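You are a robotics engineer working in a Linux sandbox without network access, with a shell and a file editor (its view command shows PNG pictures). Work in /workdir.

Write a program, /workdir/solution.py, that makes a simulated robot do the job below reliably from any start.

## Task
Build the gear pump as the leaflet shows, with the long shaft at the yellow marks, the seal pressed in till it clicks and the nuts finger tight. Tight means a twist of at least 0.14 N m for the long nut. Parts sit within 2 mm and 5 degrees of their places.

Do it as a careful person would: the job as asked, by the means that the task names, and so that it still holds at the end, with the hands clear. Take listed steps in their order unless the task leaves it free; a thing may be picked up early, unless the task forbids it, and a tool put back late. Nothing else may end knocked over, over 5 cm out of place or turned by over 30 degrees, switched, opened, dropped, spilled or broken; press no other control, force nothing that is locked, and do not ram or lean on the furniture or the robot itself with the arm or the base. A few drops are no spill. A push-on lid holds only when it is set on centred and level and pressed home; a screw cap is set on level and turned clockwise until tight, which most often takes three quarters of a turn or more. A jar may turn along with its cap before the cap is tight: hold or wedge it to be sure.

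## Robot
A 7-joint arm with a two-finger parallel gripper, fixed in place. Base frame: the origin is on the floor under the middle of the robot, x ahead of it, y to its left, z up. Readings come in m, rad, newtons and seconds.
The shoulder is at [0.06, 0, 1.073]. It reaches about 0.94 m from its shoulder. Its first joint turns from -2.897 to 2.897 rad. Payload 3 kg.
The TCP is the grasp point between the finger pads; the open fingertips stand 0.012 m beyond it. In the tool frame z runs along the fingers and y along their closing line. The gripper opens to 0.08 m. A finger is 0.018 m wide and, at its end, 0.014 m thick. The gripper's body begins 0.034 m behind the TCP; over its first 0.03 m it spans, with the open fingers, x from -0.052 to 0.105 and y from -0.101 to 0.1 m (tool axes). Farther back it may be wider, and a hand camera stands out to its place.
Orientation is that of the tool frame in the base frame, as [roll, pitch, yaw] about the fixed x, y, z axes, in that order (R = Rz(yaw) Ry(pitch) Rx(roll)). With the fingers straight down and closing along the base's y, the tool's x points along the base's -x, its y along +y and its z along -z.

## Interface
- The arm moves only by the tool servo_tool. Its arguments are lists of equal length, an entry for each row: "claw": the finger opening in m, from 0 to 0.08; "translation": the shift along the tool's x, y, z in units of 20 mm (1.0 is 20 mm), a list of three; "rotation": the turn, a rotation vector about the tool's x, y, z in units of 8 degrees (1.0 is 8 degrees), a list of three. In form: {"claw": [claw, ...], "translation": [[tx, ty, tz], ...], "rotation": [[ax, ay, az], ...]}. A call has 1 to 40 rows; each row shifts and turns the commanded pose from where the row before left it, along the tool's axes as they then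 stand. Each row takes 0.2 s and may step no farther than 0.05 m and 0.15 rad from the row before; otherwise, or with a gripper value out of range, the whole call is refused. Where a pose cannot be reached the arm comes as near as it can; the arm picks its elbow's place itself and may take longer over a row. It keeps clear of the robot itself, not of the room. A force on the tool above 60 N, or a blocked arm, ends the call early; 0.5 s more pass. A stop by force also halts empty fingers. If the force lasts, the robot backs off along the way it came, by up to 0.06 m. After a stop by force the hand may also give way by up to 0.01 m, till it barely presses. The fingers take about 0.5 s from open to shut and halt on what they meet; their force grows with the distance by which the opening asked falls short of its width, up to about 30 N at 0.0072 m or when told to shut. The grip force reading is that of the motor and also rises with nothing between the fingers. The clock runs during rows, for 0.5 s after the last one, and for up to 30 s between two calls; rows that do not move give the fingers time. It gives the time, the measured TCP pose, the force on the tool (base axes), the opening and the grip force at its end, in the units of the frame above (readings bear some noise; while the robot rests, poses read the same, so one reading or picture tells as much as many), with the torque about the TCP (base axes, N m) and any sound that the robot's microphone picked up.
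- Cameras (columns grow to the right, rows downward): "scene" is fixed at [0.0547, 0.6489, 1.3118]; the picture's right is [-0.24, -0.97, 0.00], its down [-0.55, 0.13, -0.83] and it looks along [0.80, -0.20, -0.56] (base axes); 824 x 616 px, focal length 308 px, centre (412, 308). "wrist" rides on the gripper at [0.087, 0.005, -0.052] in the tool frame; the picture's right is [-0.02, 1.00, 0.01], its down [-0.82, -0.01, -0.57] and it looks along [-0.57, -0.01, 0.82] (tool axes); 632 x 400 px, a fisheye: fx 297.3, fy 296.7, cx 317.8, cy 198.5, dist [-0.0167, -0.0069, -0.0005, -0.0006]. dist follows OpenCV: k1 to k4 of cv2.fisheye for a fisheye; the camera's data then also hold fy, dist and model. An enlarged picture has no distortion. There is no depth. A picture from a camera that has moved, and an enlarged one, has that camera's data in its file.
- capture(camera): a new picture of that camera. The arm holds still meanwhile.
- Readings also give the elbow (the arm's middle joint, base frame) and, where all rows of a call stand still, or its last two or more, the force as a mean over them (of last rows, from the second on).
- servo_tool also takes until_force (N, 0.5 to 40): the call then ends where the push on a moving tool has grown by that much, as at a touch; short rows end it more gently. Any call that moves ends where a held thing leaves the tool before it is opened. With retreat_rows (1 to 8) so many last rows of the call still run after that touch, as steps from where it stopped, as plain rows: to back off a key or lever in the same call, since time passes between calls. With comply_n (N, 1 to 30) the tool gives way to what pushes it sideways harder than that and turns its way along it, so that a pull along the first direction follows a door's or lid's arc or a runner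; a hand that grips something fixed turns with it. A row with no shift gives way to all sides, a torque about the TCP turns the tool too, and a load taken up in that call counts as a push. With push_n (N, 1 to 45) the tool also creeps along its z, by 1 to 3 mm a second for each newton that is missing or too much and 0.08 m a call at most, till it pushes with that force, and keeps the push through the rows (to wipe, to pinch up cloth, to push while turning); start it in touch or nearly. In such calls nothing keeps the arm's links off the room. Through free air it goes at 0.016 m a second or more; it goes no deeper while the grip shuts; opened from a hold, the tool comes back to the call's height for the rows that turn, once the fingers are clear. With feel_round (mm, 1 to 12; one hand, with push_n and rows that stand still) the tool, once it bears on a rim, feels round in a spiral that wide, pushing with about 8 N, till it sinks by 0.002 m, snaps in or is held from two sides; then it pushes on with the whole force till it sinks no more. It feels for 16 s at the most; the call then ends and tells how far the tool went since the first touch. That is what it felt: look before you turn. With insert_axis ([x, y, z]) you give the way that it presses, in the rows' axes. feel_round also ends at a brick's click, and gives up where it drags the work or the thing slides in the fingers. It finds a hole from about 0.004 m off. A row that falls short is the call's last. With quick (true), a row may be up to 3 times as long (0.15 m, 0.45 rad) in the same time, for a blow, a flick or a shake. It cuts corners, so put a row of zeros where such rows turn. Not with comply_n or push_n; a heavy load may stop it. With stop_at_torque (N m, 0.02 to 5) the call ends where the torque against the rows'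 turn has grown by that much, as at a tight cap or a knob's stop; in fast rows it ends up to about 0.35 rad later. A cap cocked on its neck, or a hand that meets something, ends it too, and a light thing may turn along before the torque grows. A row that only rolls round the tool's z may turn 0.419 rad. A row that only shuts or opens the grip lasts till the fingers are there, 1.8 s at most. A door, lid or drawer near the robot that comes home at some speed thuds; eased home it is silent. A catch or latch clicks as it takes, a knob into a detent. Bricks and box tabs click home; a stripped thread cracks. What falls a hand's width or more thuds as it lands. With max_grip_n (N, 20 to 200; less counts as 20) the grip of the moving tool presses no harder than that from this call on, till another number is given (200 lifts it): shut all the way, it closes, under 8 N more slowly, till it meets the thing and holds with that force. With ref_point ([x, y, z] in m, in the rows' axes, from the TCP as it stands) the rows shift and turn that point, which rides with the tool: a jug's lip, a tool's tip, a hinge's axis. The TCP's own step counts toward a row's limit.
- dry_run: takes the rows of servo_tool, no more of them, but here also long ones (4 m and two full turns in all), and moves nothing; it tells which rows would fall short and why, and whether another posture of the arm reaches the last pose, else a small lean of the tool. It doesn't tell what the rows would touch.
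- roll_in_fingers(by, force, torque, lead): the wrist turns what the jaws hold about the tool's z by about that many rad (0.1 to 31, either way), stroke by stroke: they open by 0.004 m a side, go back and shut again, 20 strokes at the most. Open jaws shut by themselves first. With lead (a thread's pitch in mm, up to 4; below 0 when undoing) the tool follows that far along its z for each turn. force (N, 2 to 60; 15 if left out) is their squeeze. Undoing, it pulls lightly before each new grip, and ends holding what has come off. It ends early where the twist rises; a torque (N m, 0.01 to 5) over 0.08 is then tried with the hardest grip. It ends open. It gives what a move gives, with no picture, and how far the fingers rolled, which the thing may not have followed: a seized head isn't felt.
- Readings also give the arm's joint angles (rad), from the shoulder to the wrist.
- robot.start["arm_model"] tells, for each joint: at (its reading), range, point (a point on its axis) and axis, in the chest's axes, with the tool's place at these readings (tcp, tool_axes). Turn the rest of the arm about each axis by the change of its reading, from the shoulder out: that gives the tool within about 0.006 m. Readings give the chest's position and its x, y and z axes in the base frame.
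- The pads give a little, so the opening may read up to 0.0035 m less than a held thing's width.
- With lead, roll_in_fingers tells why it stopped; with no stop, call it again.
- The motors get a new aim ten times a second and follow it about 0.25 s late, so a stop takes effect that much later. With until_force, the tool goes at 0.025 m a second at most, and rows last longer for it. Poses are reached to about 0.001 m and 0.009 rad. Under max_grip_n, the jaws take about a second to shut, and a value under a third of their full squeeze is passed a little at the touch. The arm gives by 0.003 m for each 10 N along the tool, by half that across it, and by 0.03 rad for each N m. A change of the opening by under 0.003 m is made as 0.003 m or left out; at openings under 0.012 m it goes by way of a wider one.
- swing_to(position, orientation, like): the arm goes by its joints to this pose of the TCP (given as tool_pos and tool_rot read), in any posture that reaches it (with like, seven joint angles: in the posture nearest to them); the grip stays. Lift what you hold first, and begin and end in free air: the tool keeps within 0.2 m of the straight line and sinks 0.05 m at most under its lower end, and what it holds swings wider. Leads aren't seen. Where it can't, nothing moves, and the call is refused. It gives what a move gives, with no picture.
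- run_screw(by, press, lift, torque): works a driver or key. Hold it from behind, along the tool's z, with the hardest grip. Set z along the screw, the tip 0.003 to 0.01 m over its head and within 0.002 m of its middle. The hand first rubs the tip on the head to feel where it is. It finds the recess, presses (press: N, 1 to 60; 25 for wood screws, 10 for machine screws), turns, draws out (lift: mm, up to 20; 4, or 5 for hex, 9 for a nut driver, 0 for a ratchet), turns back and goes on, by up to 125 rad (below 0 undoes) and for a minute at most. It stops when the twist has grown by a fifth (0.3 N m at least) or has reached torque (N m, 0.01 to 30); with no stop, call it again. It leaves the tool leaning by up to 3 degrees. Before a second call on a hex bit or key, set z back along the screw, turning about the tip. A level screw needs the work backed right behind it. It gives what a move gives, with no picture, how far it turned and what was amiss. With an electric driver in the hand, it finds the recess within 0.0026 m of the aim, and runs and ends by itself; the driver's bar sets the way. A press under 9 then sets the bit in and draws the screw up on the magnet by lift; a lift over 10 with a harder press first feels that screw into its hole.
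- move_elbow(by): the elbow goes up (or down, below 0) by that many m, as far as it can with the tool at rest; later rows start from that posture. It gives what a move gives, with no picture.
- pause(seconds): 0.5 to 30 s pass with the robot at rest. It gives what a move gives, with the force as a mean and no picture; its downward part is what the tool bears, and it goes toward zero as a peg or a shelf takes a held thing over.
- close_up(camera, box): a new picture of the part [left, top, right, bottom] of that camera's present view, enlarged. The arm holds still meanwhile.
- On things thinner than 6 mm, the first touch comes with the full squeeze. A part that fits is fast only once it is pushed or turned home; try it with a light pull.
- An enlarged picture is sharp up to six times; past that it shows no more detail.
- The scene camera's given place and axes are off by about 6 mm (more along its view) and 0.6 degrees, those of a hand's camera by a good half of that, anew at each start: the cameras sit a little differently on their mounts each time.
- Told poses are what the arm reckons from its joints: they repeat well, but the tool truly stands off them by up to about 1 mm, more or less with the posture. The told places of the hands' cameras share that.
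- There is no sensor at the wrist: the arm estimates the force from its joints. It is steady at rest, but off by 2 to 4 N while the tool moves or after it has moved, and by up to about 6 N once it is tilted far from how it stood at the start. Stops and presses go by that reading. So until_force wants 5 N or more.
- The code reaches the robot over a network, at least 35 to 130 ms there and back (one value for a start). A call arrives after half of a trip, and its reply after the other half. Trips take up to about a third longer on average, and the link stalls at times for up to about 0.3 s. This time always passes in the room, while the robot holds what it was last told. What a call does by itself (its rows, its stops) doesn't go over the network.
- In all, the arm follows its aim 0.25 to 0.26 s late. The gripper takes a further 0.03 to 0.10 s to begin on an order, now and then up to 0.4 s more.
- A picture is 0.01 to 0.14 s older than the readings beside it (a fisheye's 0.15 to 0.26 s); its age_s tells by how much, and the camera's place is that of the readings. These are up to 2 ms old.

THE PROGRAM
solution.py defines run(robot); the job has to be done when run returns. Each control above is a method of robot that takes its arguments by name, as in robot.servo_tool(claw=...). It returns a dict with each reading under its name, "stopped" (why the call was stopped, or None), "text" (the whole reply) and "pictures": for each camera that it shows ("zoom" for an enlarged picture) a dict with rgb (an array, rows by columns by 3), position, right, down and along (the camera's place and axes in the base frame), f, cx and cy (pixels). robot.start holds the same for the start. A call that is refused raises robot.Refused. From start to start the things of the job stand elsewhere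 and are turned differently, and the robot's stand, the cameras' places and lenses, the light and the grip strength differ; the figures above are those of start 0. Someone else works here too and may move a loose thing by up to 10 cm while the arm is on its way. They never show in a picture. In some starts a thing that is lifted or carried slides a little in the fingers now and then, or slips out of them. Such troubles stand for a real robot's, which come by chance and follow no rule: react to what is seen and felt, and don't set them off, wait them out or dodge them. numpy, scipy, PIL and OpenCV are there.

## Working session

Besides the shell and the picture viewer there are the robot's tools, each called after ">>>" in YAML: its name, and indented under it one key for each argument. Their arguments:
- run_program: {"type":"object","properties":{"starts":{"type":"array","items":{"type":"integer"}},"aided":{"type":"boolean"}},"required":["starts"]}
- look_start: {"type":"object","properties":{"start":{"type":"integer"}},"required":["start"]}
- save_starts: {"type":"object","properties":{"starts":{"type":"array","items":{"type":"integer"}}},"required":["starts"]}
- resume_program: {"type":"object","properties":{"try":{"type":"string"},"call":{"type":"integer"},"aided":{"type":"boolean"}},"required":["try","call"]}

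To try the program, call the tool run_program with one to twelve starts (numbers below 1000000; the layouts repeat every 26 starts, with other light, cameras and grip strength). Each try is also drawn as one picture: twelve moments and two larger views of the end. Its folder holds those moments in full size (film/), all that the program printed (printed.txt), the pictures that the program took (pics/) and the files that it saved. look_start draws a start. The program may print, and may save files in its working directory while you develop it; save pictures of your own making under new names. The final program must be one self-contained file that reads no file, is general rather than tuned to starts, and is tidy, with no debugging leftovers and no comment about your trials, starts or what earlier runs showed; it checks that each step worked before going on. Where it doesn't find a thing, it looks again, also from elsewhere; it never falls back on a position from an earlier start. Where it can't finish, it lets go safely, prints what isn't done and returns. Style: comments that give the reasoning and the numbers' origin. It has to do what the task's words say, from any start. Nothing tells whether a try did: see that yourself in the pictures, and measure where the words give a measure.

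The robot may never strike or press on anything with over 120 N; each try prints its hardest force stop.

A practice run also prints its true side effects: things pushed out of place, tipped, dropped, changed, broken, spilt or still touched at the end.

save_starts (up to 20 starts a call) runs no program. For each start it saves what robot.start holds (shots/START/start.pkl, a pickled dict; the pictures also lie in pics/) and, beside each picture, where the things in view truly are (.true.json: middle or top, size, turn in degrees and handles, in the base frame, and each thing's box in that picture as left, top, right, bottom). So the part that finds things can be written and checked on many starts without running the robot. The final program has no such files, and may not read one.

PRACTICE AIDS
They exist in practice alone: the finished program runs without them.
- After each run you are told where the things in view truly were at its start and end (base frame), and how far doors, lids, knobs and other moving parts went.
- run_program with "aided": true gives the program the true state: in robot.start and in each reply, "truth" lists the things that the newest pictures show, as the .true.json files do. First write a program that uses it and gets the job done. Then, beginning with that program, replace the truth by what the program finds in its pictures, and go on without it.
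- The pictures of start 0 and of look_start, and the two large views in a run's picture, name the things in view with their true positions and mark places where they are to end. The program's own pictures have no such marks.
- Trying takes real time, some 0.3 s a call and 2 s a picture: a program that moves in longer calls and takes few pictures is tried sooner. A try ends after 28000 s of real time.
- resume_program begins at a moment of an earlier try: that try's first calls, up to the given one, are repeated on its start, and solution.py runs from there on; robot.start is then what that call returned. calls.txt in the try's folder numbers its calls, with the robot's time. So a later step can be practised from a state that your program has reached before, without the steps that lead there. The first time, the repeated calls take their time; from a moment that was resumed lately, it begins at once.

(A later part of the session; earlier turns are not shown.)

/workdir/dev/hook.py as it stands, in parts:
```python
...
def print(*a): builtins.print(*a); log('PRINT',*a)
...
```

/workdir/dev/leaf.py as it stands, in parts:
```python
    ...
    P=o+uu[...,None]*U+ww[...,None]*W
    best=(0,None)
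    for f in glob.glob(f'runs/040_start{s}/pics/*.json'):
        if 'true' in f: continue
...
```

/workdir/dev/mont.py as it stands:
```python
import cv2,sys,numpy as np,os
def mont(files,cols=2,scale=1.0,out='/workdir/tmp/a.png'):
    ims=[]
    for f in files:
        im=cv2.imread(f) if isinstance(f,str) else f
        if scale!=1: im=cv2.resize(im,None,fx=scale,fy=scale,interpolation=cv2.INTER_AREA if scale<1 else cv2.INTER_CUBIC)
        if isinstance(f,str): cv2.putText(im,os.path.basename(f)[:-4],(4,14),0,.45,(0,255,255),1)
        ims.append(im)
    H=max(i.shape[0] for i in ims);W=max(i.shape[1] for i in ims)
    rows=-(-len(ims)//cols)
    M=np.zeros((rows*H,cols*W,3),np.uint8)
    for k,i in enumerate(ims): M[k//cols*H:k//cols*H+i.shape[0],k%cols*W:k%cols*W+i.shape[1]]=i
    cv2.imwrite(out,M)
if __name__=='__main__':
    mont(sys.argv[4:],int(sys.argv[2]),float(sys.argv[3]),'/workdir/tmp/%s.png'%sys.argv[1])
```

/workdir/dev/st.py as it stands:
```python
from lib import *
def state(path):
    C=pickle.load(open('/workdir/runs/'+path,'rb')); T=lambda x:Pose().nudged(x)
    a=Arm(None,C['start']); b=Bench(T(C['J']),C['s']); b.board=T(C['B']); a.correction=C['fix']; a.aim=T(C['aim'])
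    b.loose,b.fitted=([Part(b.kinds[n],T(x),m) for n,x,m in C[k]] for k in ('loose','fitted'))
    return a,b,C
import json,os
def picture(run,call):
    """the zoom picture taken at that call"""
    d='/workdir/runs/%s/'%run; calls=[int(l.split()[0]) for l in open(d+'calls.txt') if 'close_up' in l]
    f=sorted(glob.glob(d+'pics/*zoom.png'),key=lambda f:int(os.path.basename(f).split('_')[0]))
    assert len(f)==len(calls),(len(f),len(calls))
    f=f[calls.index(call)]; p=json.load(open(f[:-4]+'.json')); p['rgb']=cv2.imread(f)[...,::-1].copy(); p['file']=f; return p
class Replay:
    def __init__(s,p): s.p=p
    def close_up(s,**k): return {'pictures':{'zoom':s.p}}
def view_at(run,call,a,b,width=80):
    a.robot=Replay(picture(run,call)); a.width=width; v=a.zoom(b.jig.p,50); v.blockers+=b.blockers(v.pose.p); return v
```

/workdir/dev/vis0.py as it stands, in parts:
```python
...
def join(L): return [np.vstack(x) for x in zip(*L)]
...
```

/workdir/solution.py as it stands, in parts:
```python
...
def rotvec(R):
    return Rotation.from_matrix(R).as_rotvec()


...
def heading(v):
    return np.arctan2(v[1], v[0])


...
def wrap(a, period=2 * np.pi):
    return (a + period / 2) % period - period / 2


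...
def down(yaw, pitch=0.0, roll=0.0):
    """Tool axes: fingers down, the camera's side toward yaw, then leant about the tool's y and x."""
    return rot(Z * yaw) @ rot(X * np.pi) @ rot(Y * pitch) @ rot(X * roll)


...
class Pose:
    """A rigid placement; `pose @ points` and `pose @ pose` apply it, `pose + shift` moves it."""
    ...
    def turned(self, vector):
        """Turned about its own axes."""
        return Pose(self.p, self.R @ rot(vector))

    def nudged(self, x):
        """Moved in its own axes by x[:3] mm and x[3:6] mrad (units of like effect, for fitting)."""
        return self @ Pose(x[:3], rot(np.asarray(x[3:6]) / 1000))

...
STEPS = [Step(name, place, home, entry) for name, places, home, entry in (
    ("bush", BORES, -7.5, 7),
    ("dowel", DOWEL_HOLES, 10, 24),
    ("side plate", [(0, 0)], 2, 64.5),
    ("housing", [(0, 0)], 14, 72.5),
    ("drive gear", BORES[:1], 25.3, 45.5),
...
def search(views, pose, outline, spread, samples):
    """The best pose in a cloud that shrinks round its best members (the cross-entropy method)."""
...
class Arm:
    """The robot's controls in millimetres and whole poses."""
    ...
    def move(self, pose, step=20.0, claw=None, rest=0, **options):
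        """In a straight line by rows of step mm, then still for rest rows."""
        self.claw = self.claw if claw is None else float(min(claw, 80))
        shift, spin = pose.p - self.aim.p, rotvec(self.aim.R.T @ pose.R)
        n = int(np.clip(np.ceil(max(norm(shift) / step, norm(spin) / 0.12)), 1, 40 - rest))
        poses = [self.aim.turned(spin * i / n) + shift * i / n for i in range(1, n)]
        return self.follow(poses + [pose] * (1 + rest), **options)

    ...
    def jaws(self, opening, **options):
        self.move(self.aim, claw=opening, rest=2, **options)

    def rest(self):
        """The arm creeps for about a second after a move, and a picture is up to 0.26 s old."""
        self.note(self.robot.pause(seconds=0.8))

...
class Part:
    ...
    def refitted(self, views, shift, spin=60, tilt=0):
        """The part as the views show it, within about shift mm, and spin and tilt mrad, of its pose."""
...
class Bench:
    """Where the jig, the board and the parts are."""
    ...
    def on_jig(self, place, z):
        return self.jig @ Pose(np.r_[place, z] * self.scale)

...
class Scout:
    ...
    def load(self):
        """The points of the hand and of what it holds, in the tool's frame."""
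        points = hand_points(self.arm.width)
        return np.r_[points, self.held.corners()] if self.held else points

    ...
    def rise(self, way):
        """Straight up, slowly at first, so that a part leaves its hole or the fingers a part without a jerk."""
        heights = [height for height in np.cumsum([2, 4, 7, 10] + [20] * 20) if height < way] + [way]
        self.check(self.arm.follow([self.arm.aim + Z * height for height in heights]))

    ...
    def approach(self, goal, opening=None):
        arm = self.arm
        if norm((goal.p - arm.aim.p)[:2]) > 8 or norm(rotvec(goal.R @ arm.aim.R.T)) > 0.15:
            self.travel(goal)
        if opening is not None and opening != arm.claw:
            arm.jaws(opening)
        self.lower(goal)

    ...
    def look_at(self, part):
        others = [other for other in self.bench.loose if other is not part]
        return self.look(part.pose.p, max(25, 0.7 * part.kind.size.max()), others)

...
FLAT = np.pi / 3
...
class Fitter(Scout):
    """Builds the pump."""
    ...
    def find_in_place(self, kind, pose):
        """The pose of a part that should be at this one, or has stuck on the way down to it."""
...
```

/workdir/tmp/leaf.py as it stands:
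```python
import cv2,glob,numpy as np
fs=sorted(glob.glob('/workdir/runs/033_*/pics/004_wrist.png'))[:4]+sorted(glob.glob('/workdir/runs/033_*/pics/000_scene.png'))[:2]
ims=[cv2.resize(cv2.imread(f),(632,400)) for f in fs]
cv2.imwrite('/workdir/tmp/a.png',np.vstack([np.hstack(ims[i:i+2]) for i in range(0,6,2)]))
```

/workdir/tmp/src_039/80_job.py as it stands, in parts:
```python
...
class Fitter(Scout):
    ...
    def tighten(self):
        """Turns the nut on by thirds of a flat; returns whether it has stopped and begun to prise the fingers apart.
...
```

View /workdir/tmp/a.png

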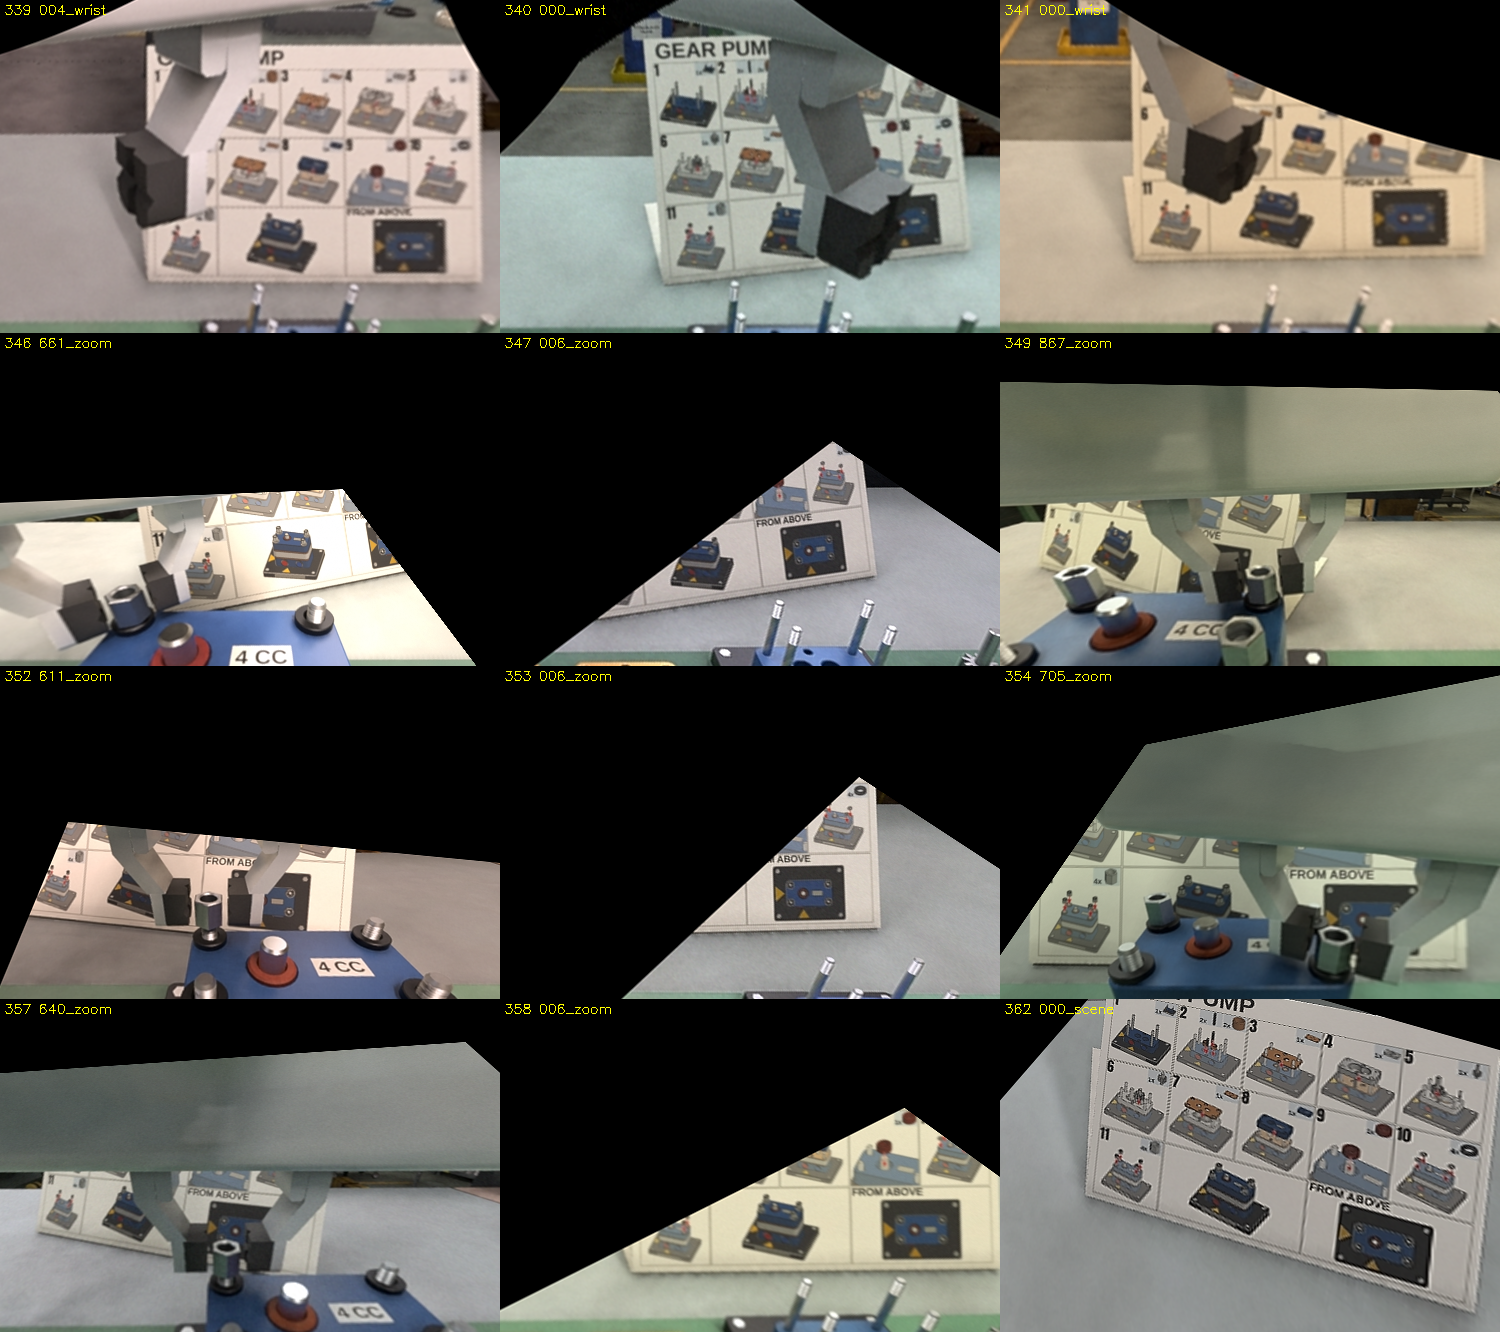

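```bash
cd /workdir && sed -i "s#pics/\*.json#pics/000_scene.json#; s#best=(0,None)#best=(-1,None)#" dev/leaf.py && dev/py dev/leaf.py && cp tmp/a.png tmp/b.png
files=""; for d in runs/040_start*; do files="$files $(ls $d/pics/*_zoom.png | tail -1)"; done; dev/py dev/mont.py a 4 0.55 $files
for d in runs/040_start*; do echo "$d $(grep -c -i 'heard' $d/calls.txt) $(grep -o -i 'heard[^;]*' $d/calls.txt | sort | uniq -c | tr '\n' ' ' | cut -c1-200)"; done; tail -3 runs/040_start347/calls.txt | cut -c1-300
```

```text
runs/040_start339 0 
runs/040_start340 0 
runs/040_start341 0 
runs/040_start346 0 
runs/040_start347 0 
runs/040_start349 0 
runs/040_start352 0 
runs/040_start353 0 
runs/040_start354 0 
runs/040_start357 0 
runs/040_start358 0 
runs/040_start362 0 
941 1347.7 s servo_tool
942 1350.6 s swing_to
943 1352.1 s servo_tool
```

View /workdir/tmp/b.png

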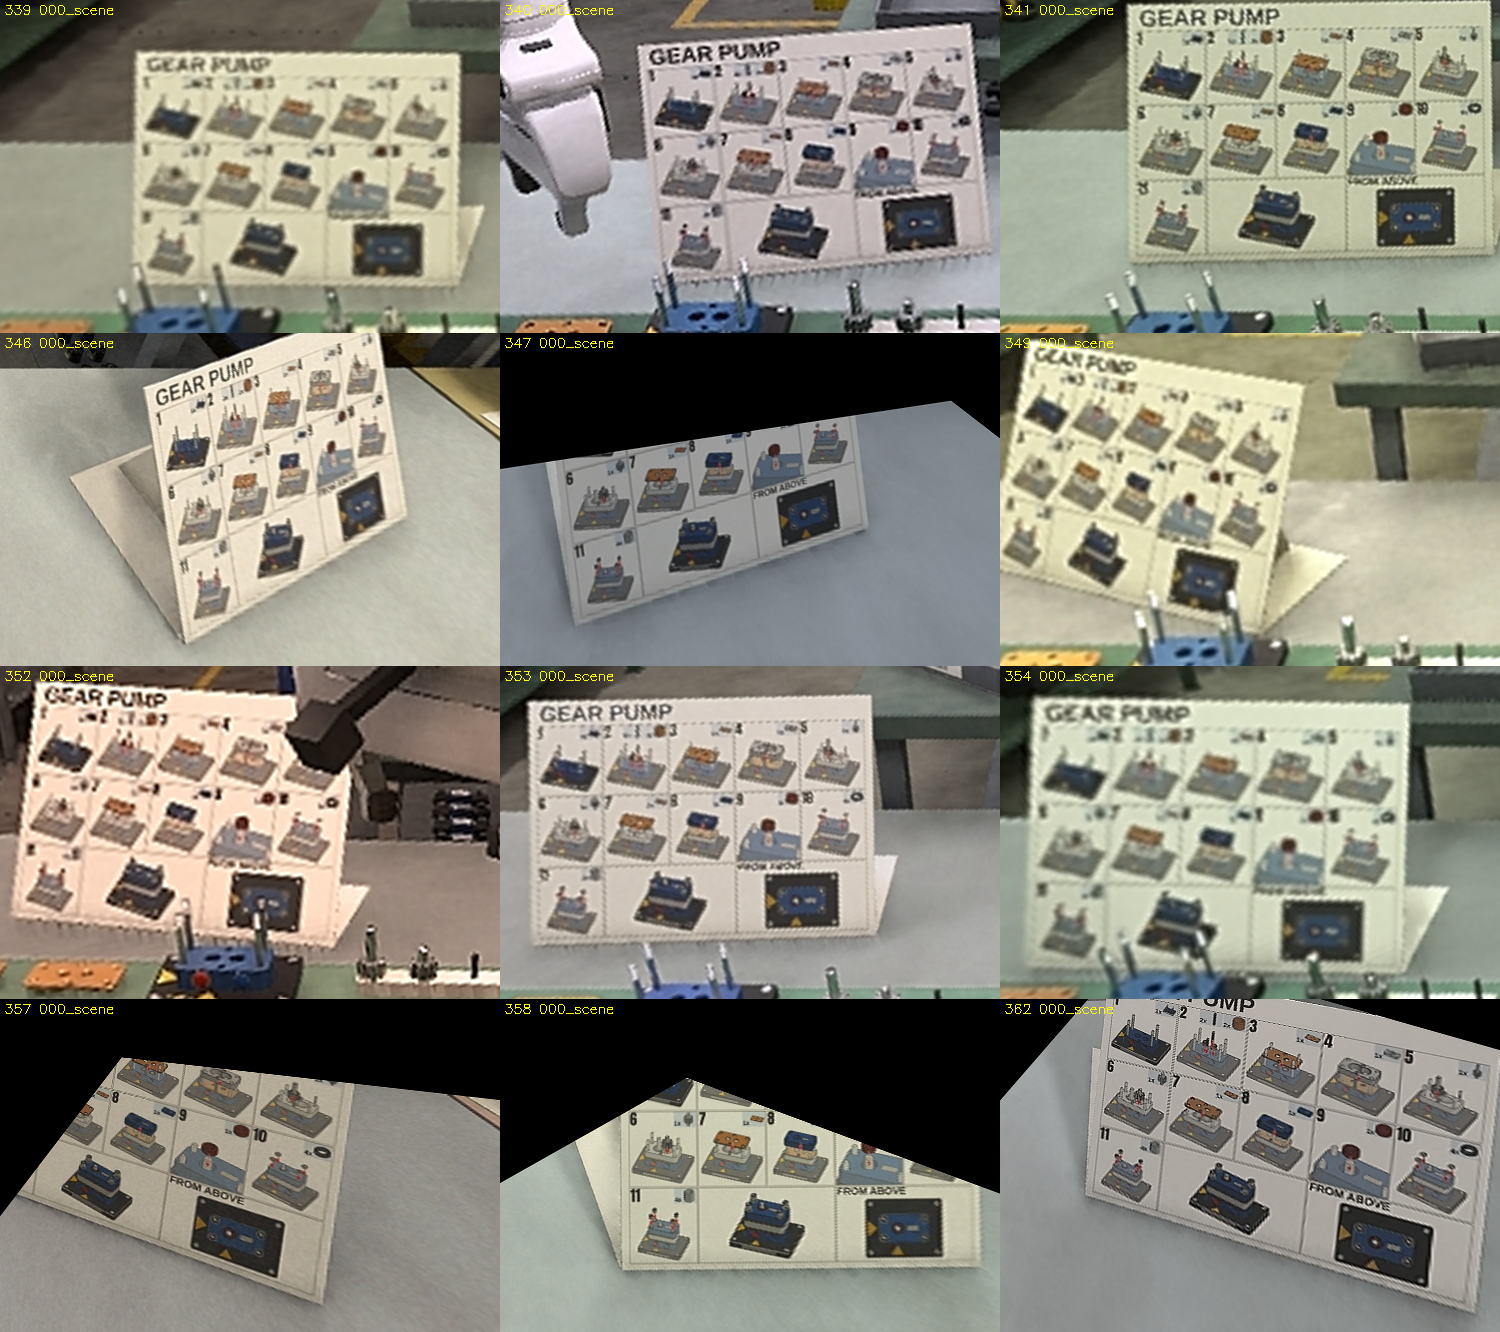

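View /workdir/tmp/a.png

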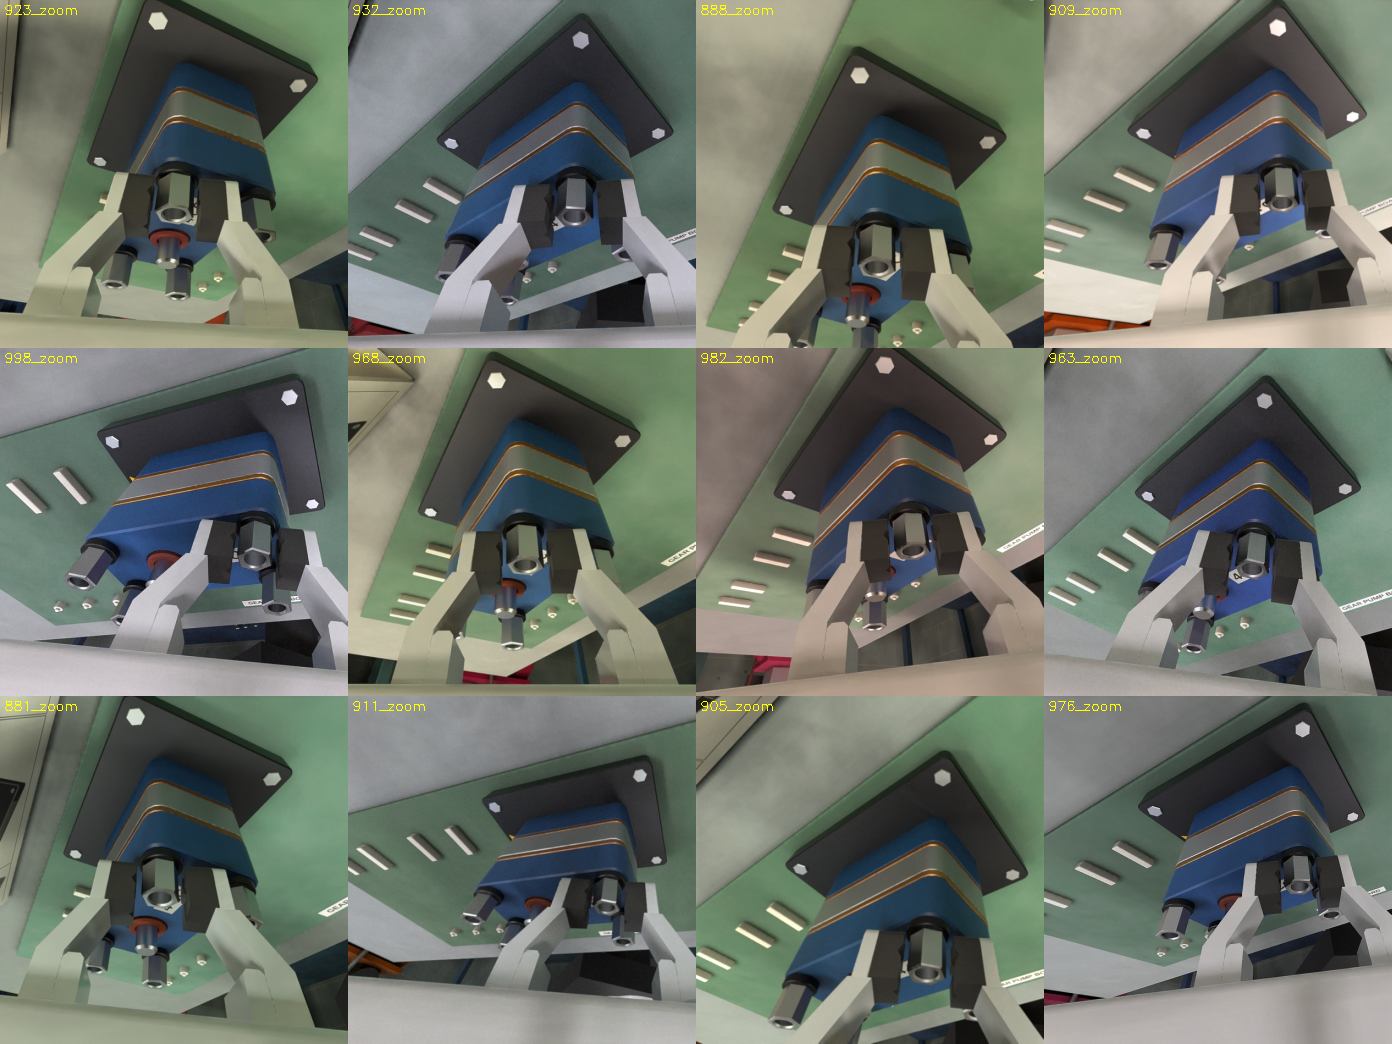

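```bash
cd /workdir && cat dev/torque.py; cat dev/mk.sh; tail -60 runs/032_start265/printed.txt | cut -c1-170; python3 - <<'E'
import re
f=lambda p:re.search(r'    def tighten.*?return tight',open(p).read(),re.S).group(0)
print(f('tmp/src_032/80_job.py')==f('solution.py'))
E
```

```text
def torque_test(F):
    arm=F.arm; part=F.bench.fitted[-1]; kind=part.kind; pose=part.pose
    for way,n in ((1,5),(1,14),(-1,10)):
        yaw=heading(arm.aim.R[:,0]); turns=wrap(heading(pose.R[:,0])-yaw,FLAT)+np.array([0,1,-1,2,-2])*FLAT
        yaw+=next(t for t in turns if arm.limits[6,0]+0.9<arm.joints[6]-t<arm.limits[6,1]-0.9)
        arm.move(Pose(pose.p+Z*(kind.height/2+12.5-kind.bite),down(yaw)),step=4,rest=1)
        M=['%.2f'%arm.moment[2]]; arm.jaws(0); M.append('%.2f/%.1f'%(arm.moment[2],arm.width)); grip=arm.pose.inv()@pose; R0=arm.pose.R
        for i in range(n):
            arm.move(arm.aim.turned(Z*0.04*way)); M.append('%.0f:%.2f/%.1f'%(np.degrees(rotvec(R0.T@arm.pose.R)[2]),arm.moment[2],arm.width))
        g=arm.reply['gripper_force']; arm.jaws(kind.size[0]+3.5); M.append('%.2f'%arm.moment[2]); was=pose; j=F.bench.jig
        arm.rest(); v=F.look_at(Part(kind,pose)); pose=Part(kind,pose).refitted([v],(.5,.5,.5),400).pose; ok=F.spot_jig(95)
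        log('TORQUE',way,'grip',g,' '.join(M),'nut turned %.1f deg'%np.degrees(wrap(heading(was.R[:,0])-heading(pose.R[:,0]),FLAT)),'jig',ok,'%.1f deg'%np.degrees(heading(j.R[:,0])-heading(F.bench.jig.R[:,0])),arm.sounds)
        if 'crack' in arm.sounds: break
    F.rise(20)
def _tt(r,F,st):
    if st is STEPS[min(STOP,19)-1]: torque_test(F)
hook(Fitter,'fit_part',after=_tt)
#!/bin/bash
# usage: mk.sh STOP [state.pkl] [extra.py]
cd /workdir; (cat src/[1-9]*.py; echo; echo "STOP=${1:-99}; RESUME='${2:+/workdir/$2}'"; cat dev/hook.py $3) > solution.py; python3 -m py_compile solution.py; python3 -m pyflakes solution.py 2>/dev/null | head
The pump is built.
True
```

```bash
cd /workdir; cmp solution.py tmp/solution_039.py && echo intact; ls runs/032_start265 | grep -v state; grep -n -i "tight" dev/hook.py; cat dev/lg; grep -h -i "tight" runs/032_start265/*.txt | head -12 | cut -c1-260
```

```text
intact
calls.txt
d069_001_bush.jpg
d074_002_bush.jpg
d078_003_jig.jpg
d079_004_bush.jpg
d088_005_bush.jpg
d093_006_bush.jpg
d098_007_bush.jpg
d102_008_jig.jpg
d103_009_bush.jpg
d113_010_bush.jpg
d118_011_dowel.jpg
d123_012_dowel.jpg
d123_013_dowel.jpg
d127_014_jig.jpg
d128_015_dowel.jpg
d128_016_dowel.jpg
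d140_017_dowel.jpg
d140_018_dowel.jpg
d140_019_dowel.jpg
d140_020_dowel.jpg
d140_021_dowel.jpg
d140_022_dowel.jpg
d140_023_dowel.jpg
d158_024_dowel.jpg
d162_025_dowel.jpg
d166_026_dowel.jpg
d171_027_dowel.jpg
d171_028_dowel.jpg
d175_029_dowel.jpg
d175_030_dowel.jpg
d189_031_dowel.jpg
d194_032_dowel.jpg
d194_033_dowel.jpg
d198_034_jig.jpg
d199_035_dowel.jpg
d199_036_dowel.jpg
d211_037_dowel.jpg
d211_038_dowel.jpg
d226_039_side_plate.jpg
d231_040_side_plate.jpg
d231_041_side_plate.jpg
d235_042_jig.jpg
d236_043_side_plate.jpg
d236_044_side_plate.jpg
d253_045_side_plate.jpg
d258_046_housing.jpg
d263_047_housing.jpg
d267_048_jig.jpg
d268_049_housing.jpg
d286_050_housing.jpg
d291_051_drive_gear.jpg
d296_052_drive_gear.jpg
d296_053_drive_gear.jpg
d300_054_jig.jpg
d301_055_drive_gear.jpg
d301_056_drive_gear.jpg
d314_057_drive_gear.jpg
d318_058_idler_gear.jpg
d323_059_idler_gear.jpg
d323_060_idler_gear.jpg
d332_061_jig.jpg
d333_062_idler_gear.jpg
d333_063_idler_gear.jpg
d345_064_idler_gear.jpg
d350_065_side_plate.jpg
d355_066_side_plate.jpg
d359_067_jig.jpg
d360_068_side_plate.jpg
d360_069_side_plate.jpg
d374_070_side_plate.jpg
d374_071_side_plate.jpg
d374_072_side_plate.jpg
d374_073_side_plate.jpg
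d374_074_side_plate.jpg
d374_075_side_plate.jpg
d374_076_side_plate.jpg
d379_077_cover.jpg
d384_078_cover.jpg
d388_079_jig.jpg
d389_080_cover.jpg
d389_081_cover.jpg
d404_082_cover.jpg
d404_083_cover.jpg
d404_084_cover.jpg
d404_085_cover.jpg
d404_086_cover.jpg
d404_087_cover.jpg
d404_088_cover.jpg
d409_089_seal.jpg
d414_090_seal.jpg
d414_091_seal.jpg
d418_092_jig.jpg
d419_093_seal.jpg
d419_094_seal.jpg
d431_095_seal.jpg
d444_096_washer.jpg
d449_097_washer.jpg
d449_098_washer.jpg
d453_099_jig.jpg
d454_100_washer.jpg
d454_101_washer.jpg
d465_102_washer.jpg
d470_103_washer.jpg
d475_104_washer.jpg
d475_105_washer.jpg
d479_106_jig.jpg
d480_107_washer.jpg
d480_108_washer.jpg
d491_109_washer.jpg
d491_110_washer.jpg
d491_111_washer.jpg
d491_112_washer.jpg
d491_113_washer.jpg
d491_114_washer.jpg
d491_115_washer.jpg
d496_116_washer.jpg
d501_117_washer.jpg
d501_118_washer.jpg
d505_119_jig.jpg
d506_120_washer.jpg
d506_121_washer.jpg
d517_122_washer.jpg
d522_123_washer.jpg
d527_124_washer.jpg
d527_125_washer.jpg
d531_126_jig.jpg
d532_127_washer.jpg
d532_128_washer.jpg
d543_129_washer.jpg
d548_130_nut.jpg
d553_131_nut.jpg
d553_132_nut.jpg
d557_133_jig.jpg
d558_134_nut.jpg
d558_135_nut.jpg
d568_136_nut.jpg
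d569_137_jig.jpg
d589_138_nut.jpg
d590_139_jig.jpg
d596_140_nut.jpg
d597_141_jig.jpg
d605_142_nut.jpg
d606_143_jig.jpg
d612_144_nut.jpg
d617_145_nut.jpg
d621_146_jig.jpg
d622_147_nut.jpg
d632_148_nut.jpg
d633_149_jig.jpg
d651_150_nut.jpg
d652_151_jig.jpg
d658_152_nut.jpg
d659_153_jig.jpg
d670_154_nut.jpg
d671_155_jig.jpg
d677_156_nut.jpg
d682_157_nut.jpg
d682_158_nut.jpg
d686_159_jig.jpg
d687_160_nut.jpg
d697_161_nut.jpg
d698_162_jig.jpg
d716_163_nut.jpg
d717_164_jig.jpg
d723_165_nut.jpg
d724_166_jig.jpg
d736_167_nut.jpg
d737_168_jig.jpg
d743_169_nut.jpg
d748_170_nut.jpg
d752_171_jig.jpg
d753_172_nut.jpg
d763_173_nut.jpg
d764_174_jig.jpg
d782_175_nut.jpg
d783_176_jig.jpg
d791_177_nut.jpg
d792_178_jig.jpg
d803_179_nut.jpg
d804_180_jig.jpg
d807_181_nut.jpg
d808_182_jig.jpg
d817_183_nut.jpg
d818_184_jig.jpg
d821_185_nut.jpg
d822_186_jig.jpg
d822_187_jig.jpg
d831_188_nut.jpg
d832_189_jig.jpg
d835_190_nut.jpg
d836_191_jig.jpg
d836_192_jig.jpg
d845_193_nut.jpg
d846_194_jig.jpg
film
film.png
log.txt
pics
printed.txt
solution.py
truth.pkl
42:hook(Fitter,'tighten',lambda s:log(' tighten'),lambda r,s:log(' tightened',r))
#!/bin/bash
sed 's/  */ /g; s/\. / /g; s/\.\]/]/g; s/\[ /[/g; s/ \]/]/g; s/array//g; s/np.float64//g; s/; the commanded pose[a-z ,'"'"']*//g; s/the force on the tool changed by as much as was asked/TOUCH/g' /workdir/runs/$1/log.txt
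598|895|3232  tighten
603|904|3303  tightened True
660|1016|3886  tighten
668|1026|3958  tightened True
725|1136|4616  tighten
734|1148|4714  tightened True
793|1264|5422  tighten
801|1274|5506  tightened True
812|1284|5516  tighten
815|1290|5547  tightened True
826|1300|5559  tighten
829|1304|5590  tightened True
```

```bash
cd /workdir && dev/lg 032_start265 | grep -A9 -m2 " tighten$" | cut -c1-170; dev/lg 032_start265 | tail -14 | cut -c1-170
```

```text
598|895|3232 tighten
599|895|3256 V servo_tool 14 [-40.5 18.6 66.4] [-1.1, 1.0, 0.9] [-0.22, -0.02, 0.13] 0.0122 27.8 q7 -2.14
600|899|3272 V servo_tool 1 [-40.6 18.5 66.3] [-1.3, 1.0, -0.4] [-0.23, -0.05, 0.19] 0.0122 28.1 q7 -1.80
601|900|3282 V servo_tool 1 [-40.5 18.5 66.3] [-0.3, 2.1, -0.5] [-0.38, -0.08, 0.14] 0.0122 27.8 q7 -1.48
602|901|3298 V servo_tool 1 [-41.1 18.7 66.3] [1.1, 1.9, -0.1] [0.01, 0.05, 0.04] 0.0133 28.8 q7 -1.15
603|902|3303 V servo_tool 3 [-41.1 18.7 66.2] [0.0, 0.4, -0.2] [-0.03, 0.06, -0.08] 0.0182 0.0 q7 -1.15
603|904|3303 tightened True
605|905|3305 see nut 0.70 d [0.4 0.5 0.3][0 0 239] J [-40.8 18.3 58.9]
605|905|3305 nut at [-40.8 18.3 58.9] yaw 1.5
606|905|3306 jig 0.72 [-0.1 -0.2 -0.2][0 0 1]
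--
660|1016|3886 tighten
661|1016|3900 V servo_tool 14 [41.1 -18.3 66.7] [-1.1, 0.7, 0.5] [0.04, -0.08, -0.01] 0.0122 28.0 q7 -2.50
662|1020|3908 V servo_tool 1 [41.1 -18.4 66.6] [-0.3, 1.5, 0.7] [-0.16, 0.12, -0.04] 0.0122 28.0 q7 -2.17
663|1021|3916 V servo_tool 1 [41.1 -18.4 66.5] [-0.4, 1.2, 0.6] [-0.11, -0.03, 0.09] 0.0122 27.8 q7 -1.84
664|1022|3924 V servo_tool 1 [41.1 -18.5 66.5] [-0.5, -0.2, 0.8] [0.09, 0.12, -0.01] 0.0122 27.6 q7 -1.53
665|1022|3933 V servo_tool 1 [41.1 -18.6 66.4] [-0.5, 0.9, -0.9] [-0.11, 0.05, -0.01] 0.0122 27.8 q7 -1.20
666|1023|3942 V servo_tool 1 [41.1 -18.8 66.3] [0.1, 0.9, 0.2] [-0.07, 0.2, 0.09] 0.0122 28.2 q7 -0.88
667|1024|3952 V servo_tool 1 [40.9 -19.1 66.5] [-0.9, 1.2, 0.6] [-0.13, -0.01, 0.14] 0.013 32.4 q7 -0.56
668|1025|3958 V servo_tool 3 [40.7 -18.6 66.6] [-0.5, 0.5, 0.1] [-0.09, 0.02, -0.13] 0.0179 0.0 q7 -0.55
668|1026|3958 tightened True
838|1310|5598 V swing_to 0 [40.9 17.9 91.7] [-1.5, 0.3, 0.6] [-0.07, -0.13, -0.03] 0.0182 0.0 q7 -2.67
839|1311|5599 V servo_tool 8 [41.2 18.2 67.5] [-1.5, 0.8, 1.8] [-0.21, -0.27, 0.11] 0.0182 0.0 q7 -2.67
840|1313|5600 V servo_tool 2 [41.2 18.2 67.6] [-1.5, 0.8, 1.7] [-0.2, -0.26, 0.12] 0.0182 0.1 q7 -2.67
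840|1314|5600 tighten
841|1314|5615 V servo_tool 3 [40.9 18.2 66.5] [-1.3, 1.0, 2.0] [0.06, -0.37, 0.21] 0.0122 27.7 q7 -2.67
842|1316|5630 V servo_tool 1 [40.9 18.1 66.5] [-0.3, 1.1, 1.4] [0.06, -0.01, 0.19] 0.0135 29.9 q7 -2.34
843|1317|5635 V servo_tool 3 [40.9 18.1 66.5] [-0.8, 0.3, 1.5] [0.08, -0.06, 0.14] 0.0185 0.0 q7 -2.34
843|1318|5635 tightened True
845|1320|5637 see nut 0.72 d [0.3 0.1 0.6][0 0 340] J [41 18.6 59.5]
845|1320|5637 nut at [41 18.6 59.5] yaw 1.1
846|1320|5638 jig 0.50 [-0.1 -0.1 -0][0 0 0]
847|1320|5639 V servo_tool 4 [40.7 18.6 86.2] [-0.9, 1.1, -1.1] [-0.21, -0.08, -0.13] 0.0185 0.1 q7 -2.33
847|1322|5639 PRINT The pump is built.
850|1327|5643 END
```

```bash
cd /workdir && for d in runs/032_start*; do n=${d#runs/}; echo "$n $(tail -1 $d/printed.txt | cut -c1-20) grip: $(dev/lg $n | grep -A1 ' tighten$' | grep servo | awk '{print $(NF-2)}' | tr '\n' ' ') last: $(dev/lg $n | grep PRINT | tail -1 | cut -d' ' -f1)"; done; ls runs/032_start265 | grep state | tail -2; tail -32 dev/hook.py | cut -c1-220; cat dev/fake.py | cut -c1-200
```

```text
032_start265 The pump is built. grip: 27.8 28.0 28.9 30.2 27.7 27.2 27.7  last: 847|1322|5639
032_start266 Not finished: the wa grip:  last: 1196|1397|2579
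032_start268 The pump is built. grip: 33.4 33.2 32.4 33.3 34.1 32.6 33.1  last: 907|1366|5642
032_start271 The pump is built. grip: 32.5 32.8 33.1 32.9 32.9 33.0 33.1  last: 901|1321|5334
032_start272 Not finished: the bu grip:  last: 160|208|409
032_start274 The pump is built. grip: 28.6 29.1 29.3 29.1 31.5 29.5 28.1  last: 916|1367|5660
032_start276 The pump is built. grip: 29.6 29.9 29.3 29.1 29.4 29.5 29.3  last: 818|1194|5603
032_start277 Not finished: the nu grip: 34.0 33.7 33.9  last: 1125|1465|4907
032_start278 The pump is built. grip: 34.1 34.3 33.3 34.3 34.0 34.2 33.5  last: 853|1286|5750
032_start279 The pump is built. grip: 34.0 34.5 32.5 34.1 34.3 33.6 34.4  last: 871|1213|5458
032_start280 The pump is built. grip: 37.8 37.5 38.2 38.1 38.1 37.9 38.2  last: 925|1354|5645
032_start285 The pump is built. grip: 30.6 30.6 30.9 30.5 31.1 31.2 31.2  last: 809|1212|4496
state17b.pkl
state18.pkl
    T=lambda x:Pose().nudged(x); b=F.bench=Bench(T(C['J']),C['s']); b.board=T(C['B']); F.arm.correction=C['fix']
    b.loose,b.fitted=([Part(b.kinds[n],T(x),m) for n,x,m in C[k]] for k in ('loose','fitted'))
    F.arm.rest(); F.arm.aim=T(C['aim']); F.arm.claw=C['claw']
_run=run
def run(robot):
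    class R:
        start=robot.start; Refused=robot.Refused
        def __getattr__(s,n):
            def f(**k):
                _S['n']+=1
                try: r=getattr(robot,n)(**k)
                except robot.Refused as e: _S['n']-=1; log('REFUSED',n,e); raise
                if 'P' in _S and 'tool_pos' in r: _S['P'].append((r['tool_pos'][2]*1000,r['contact_force'][2]))
                if n not in('close_up','capture') and (extra(r) or r.get('stopped')): log('  !',n,r.get('stopped'),extra(r),inJ(np.array(r['tool_pos'])*1000),r['contact_force'],r['grip_width'])
                if 'truth' in r:
                    pickle.dump((_S['n'],r['truth']),_tr); _tr.flush(); _S.get('on_truth',len)(r)
                if _S.get('V'):
                    if n=='close_up' and 'truth' in r: log('   T',[(inJ(np.array(t['centre'])*1000),t.get('yaw'),t.get('tilt')) for t in r['truth'] if 'nut' in t['name'] and norm(inJ(np.array(t['centre'])*1000)[:2])<60])
                    elif 'tool_pos' in r and n!='pause': log('   V',n,len(k.get('claw',[])),inJ(np.array(r['tool_pos'])*1000),r['contact_force'],r['moment'],r['grip_width'],r['gripper_force'],'q7 %.2f'%r['joint angles'][
                return r
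            return f
    st=dict(robot.start)
    try:
        if RESUME:
            C=pickle.load(open(RESUME,'rb')); _S['start']=C['start']; _S['n']=C['n']; F=Fitter(Arm(R(),C['start'])); restore(F,C)
            if 'experiment' in globals(): return experiment(F,C)
            for s in STEPS[C['i']:]: F.fit_part(s)
            F.go_round(); F.withdraw()
        else:
            st['pictures']={'wrist':st['pictures']['wrist']}; _S['start']=st; _run(R())
    except Exception: log(traceback.format_exc()); builtins.print('CRASH')
    log('END')
from st import *
class Fake:
    """ideal arm + the recorded pictures of a clean run, in order"""
    class Refused(Exception): pass
    def __init__(s,run):
        s.start=pickle.load(open('/workdir/shots/%s/start.pkl'%run.split('start')[1],'rb')); s.a=Arm(None,s.start); s.pose=s.a.pose; s.q=s.a.joints; s.w=.08; s.n=0
        s.files=sorted(glob.glob('/workdir/runs/%s/pics/*.png'%run),key=lambda f:int(os.path.basename(f).split('_')[0]))[2:]
    def r(s):
        s.n+=1; return {'tool_pos':s.pose.p/1000,'tool_rot':Rotation.from_matrix(s.pose.R).as_euler('xyz'),'joint angles':s.q,'grip_width':s.w,'contact_force':[0,0,0],'moment':[0,0,0],'stopped':None}
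    def swing_to(s,position,orientation,like): s.pose=Pose(np.array(position)*1000,Rotation.from_euler('xyz',orientation).as_matrix()); s.q=like; return s.r()
    def pause(s,**k): return s.r()
    def servo_tool(s,claw,translation,rotation,**k):
        for t,r in zip(translation,rotation): s.pose=s.pose@Pose(np.array(t)*20,rot(np.array(r)*np.radians(8)))
        q=s.a.posture(s.pose); s.q=s.q if q is None else q; s.w=claw[-1]; return s.r()
    def pic(s):
        s.n+=1; f=s.files.pop(0); p=json.load(open(f[:-4]+'.json')); p['rgb']=cv2.imread(f)[...,::-1].copy(); return p
    def capture(s,camera): return {'pictures':{camera:s.pic()}}
    def close_up(s,**k): return {'pictures':{'zoom':s.pic()}}
def calibrated(run):
    R=Fake(run); F=Fitter(Arm(R,R.start)); F.calibrate(); b=F.bench
    pickle.dump(dict(i=0,n=R.n,J=b.jig.twist(),B=b.board.twist(),s=b.scale,fix=F.arm.correction,start=R.start,aim=F.arm.aim.twist(),claw=80,loose=[],fitted=[]),open('/workdir/runs/%s/state00.pkl'%run,
    return F
```

```bash
cd /workdir && cat > dev/probe.py <<'E'


_job = run


def run(robot):
    if robot.start["t"] < 100:
        return _job(robot)
    import pickle
    C = pickle.load(open('/workdir/runs/032_start265/state18.pkl', 'rb'))
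    F = Fitter(Arm(robot, C['start'])); arm = F.arm
    T = lambda x: Pose().nudged(x)
    b = F.bench = Bench(T(C['J']), C['s']); b.board = T(C['B']); arm.correction = C['fix']
    b.fitted = [Part(b.kinds[n], T(x), m) for n, x, m in C['fitted']]
    kind = b.kinds['nut']
    b.fitted += [Part(kind, b.on_jig(s.place, s.home)) for s in STEPS[len(b.fitted):]]
    arm.rest(); arm.aim = arm.pose; arm.claw = kind.size[0] + 3.5
    up = Z * (kind.height / 2 + 12.5 - kind.bite)
    for i, step in enumerate(STEPS[-4:]):
        pose = b.on_jig(step.place, step.home)
        F.approach(Pose(pose.p + up, down(heading(pose.p - arm.shoulder))))
        pose = F.find_in_place(kind, pose)
        for way, n in ((1, 5), (-1, 9)):
            pose = Part(kind, pose).refitted([F.look_at(Part(kind, pose))], (.5, .5, .5), 400).pose
            yaw = heading(arm.aim.R[:, 0]); turns = wrap(heading(pose.R[:, 0]) - yaw, FLAT) + np.array([0, 1, -1]) * FLAT
            yaw += next(t for t in turns if arm.limits[6, 0] + 0.5 < arm.joints[6] - t < arm.limits[6, 1] - 0.5)
            arm.move(Pose(pose.p + up, down(yaw)), step=4, rest=2); arm.rest()
            pose = Part(kind, pose).refitted([F.look_at(Part(kind, pose))], (.5, .5, .5), 100).pose
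            M = ['free %.2f' % arm.moment[2]]; arm.jaws(0); M.append('shut %.2f' % arm.moment[2]); R0 = arm.pose.R
            for _ in range(n):
                arm.move(arm.aim.turned(Z * 0.035 * way))
                M.append('%.0f:%.2f/%.1f' % (np.degrees(rotvec(R0.T @ arm.pose.R)[2]), arm.moment[2], arm.width))
            g = arm.reply['gripper_force']; arm.jaws(kind.size[0] + 3.5); M.append('open %.2f' % arm.moment[2]); was = pose
            arm.rest(); pose = Part(kind, pose).refitted([F.look_at(Part(kind, pose))], (.5, .5, .5), 400).pose
            print('nut', i, 'way', way, 'grip', g, ' '.join(M),
                  'turned %.1f deg' % np.degrees(wrap(heading(was.R[:, 0]) - heading(pose.R[:, 0]), FLAT)), arm.sounds)
            if i < 3:
                break
        F.rise(20)
E
cat tmp/solution_039.py dev/probe.py > solution.py && python3 -m py_compile solution.py && tail -5 runs/032_start265/calls.txt
```

```text
846 1320.1 s close_up
847 1321.6 s servo_tool
848 1322.3 s servo_tool
849 1325.5 s swing_to
850 1327.1 s servo_tool
```

>>> resume_program:
  try: "032_start265"
  call: 847
  aided: false

```text
start 265: the program ran to its end; ended at 1406 s after 94 calls; force stops 0; side effects: the hand isn't clear of gp nut0; picture: runs/041_start265/film.png
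truly, at the start (base frame, m): drive gear middle [0.83, 0.273, 0.789], turned -50.0 degrees; idler gear middle [0.867, 0.231, 0.778], turned -50.0 degrees; journal bush middle [0.683, 0.125, 0.756], turned -100.0 degrees; dowel pin middle [0.886, 0.175, 0.773], turned 163.0 degrees; side plate middle [0.621, 0.526, 0.76], turned -50.0 degrees; journal bush middle [0.594, 0.327, 0.756], turned 6.0 degrees; dowel pin middle [0.94, 0.145, 0.773], turned -176.0 degrees; side plate middle [0.533, 0.629, 0.76], turned -50.0 degrees; gear housing middle [0.569, 0.234, 0.76], turned -43.0 degrees; pump front cover middle [0.368, 0.611, 0.759], turned 124.0 degrees; thick washer middle [0.381, 0.516, 0.76], turned -61.0 degrees; thick washer middle [0.413, 0.477, 0.76], turned -39.0 degrees; thick washer middle [0.445, 0.44, 0.76], turned 119.0 degrees; thick washer middle [0.479, 0.402, 0.76], turned -72.0 degrees; shaft seal middle [0.82, 0.079, 0.755], turned 33.0 degrees; long nut middle [0.626, 0.145, 0.757], turned 30.0 degrees
truly, at the end (base frame, m): drive gear middle [0.714, 0.399, 0.815], turned -49.0 degrees; side plate middle [0.723, 0.389, 0.792], turned -50.0 degrees; side plate middle [0.723, 0.389, 0.816], turned -49.0 degrees; gear housing middle [0.723, 0.389, 0.804], turned -49.0 degrees; pump front cover middle [0.723, 0.389, 0.828], turned -50.0 degrees; thick washer middle [0.735, 0.346, 0.841], turned -65.0 degrees; thick washer middle [0.682, 0.409, 0.841], turned -45.0 degrees; thick washer middle [0.763, 0.371, 0.841], turned 114.0 degrees; thick washer middle [0.71, 0.433, 0.841], turned -77.0 degrees; shaft seal middle [0.714, 0.399, 0.836], turned 29.0 degrees; long nut middle [0.71, 0.432, 0.85], turned -7.0 degrees; long nut middle [0.735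, 0.347, 0.85], turned 175.0 degrees; long nut middle [0.763, 0.371, 0.85], turned 174.0 degrees; long nut middle [0.682, 0.408, 0.85], turned -53.0 degrees; pump rear cover middle [0.722, 0.389, 0.801], turned -49.0 degrees; gear pump board middle [0.658, 0.333, 0.755], turned -50.0 degrees
nut 0 way 1 grip 49.3 free -0.09 shut -0.12 2:0.19/12.0 4:0.36/12.0 6:0.27/12.0 7:0.29/12.0 9:0.25/12.0 open 0.05 turned 6.1 deg 
nut 1 way 1 grip 49.1 free -0.05 shut -0.02 2:0.19/12.0 4:0.21/12.0 6:0.37/12.0 8:0.34/12.0 10:0.26/12.0 open -0.08 turned 6.5 deg 
nut 2 way 1 grip 49.1 free 0.00 shut 0.00 2:0.31/12.0 4:0.29/12.0 6:0.26/12.0 8:0.51/12.0 10:0.36/12.0 open -0.05 turned 6.4 deg 
nut 3 way 1 grip 49.0 free -0.06 shut -0.07 1:0.19/12.0 3:0.29/12.0 5:0.48/12.0 7:0.42/12.0 9:0.45/12.0 open 0.04 turned 6.2 deg 
nut 3 way -1 grip 49.4 free -0.10 shut -0.08 -2:-0.30/12.0 -4:-0.26/12.0 -6:-0.21/12.0 -8:-0.28/12.0 -10:-0.21/12.0 -12:-0.13/12.0 -14:-0.22/12.0 -16:-0.10/12.0 -18:-0.09/12.0 open 0.05 turned -15.5 deg
```

```bash
cd /workdir && cp tmp/solution_039.py solution.py && cmp solution.py runs/040_start347/solution.py && echo "final restored"
```

```text
final restored
```

```bash
cd /workdir; cmp solution.py runs/040_start362/solution.py && echo "identical to the tested file"; python3 -m py_compile solution.py && echo compiles; grep -n -i "open(\|pickle\|truth" solution.py || echo "reads no file, uses no truth"
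```

```text
identical to the tested file
compiles
reads no file, uses no truth
```

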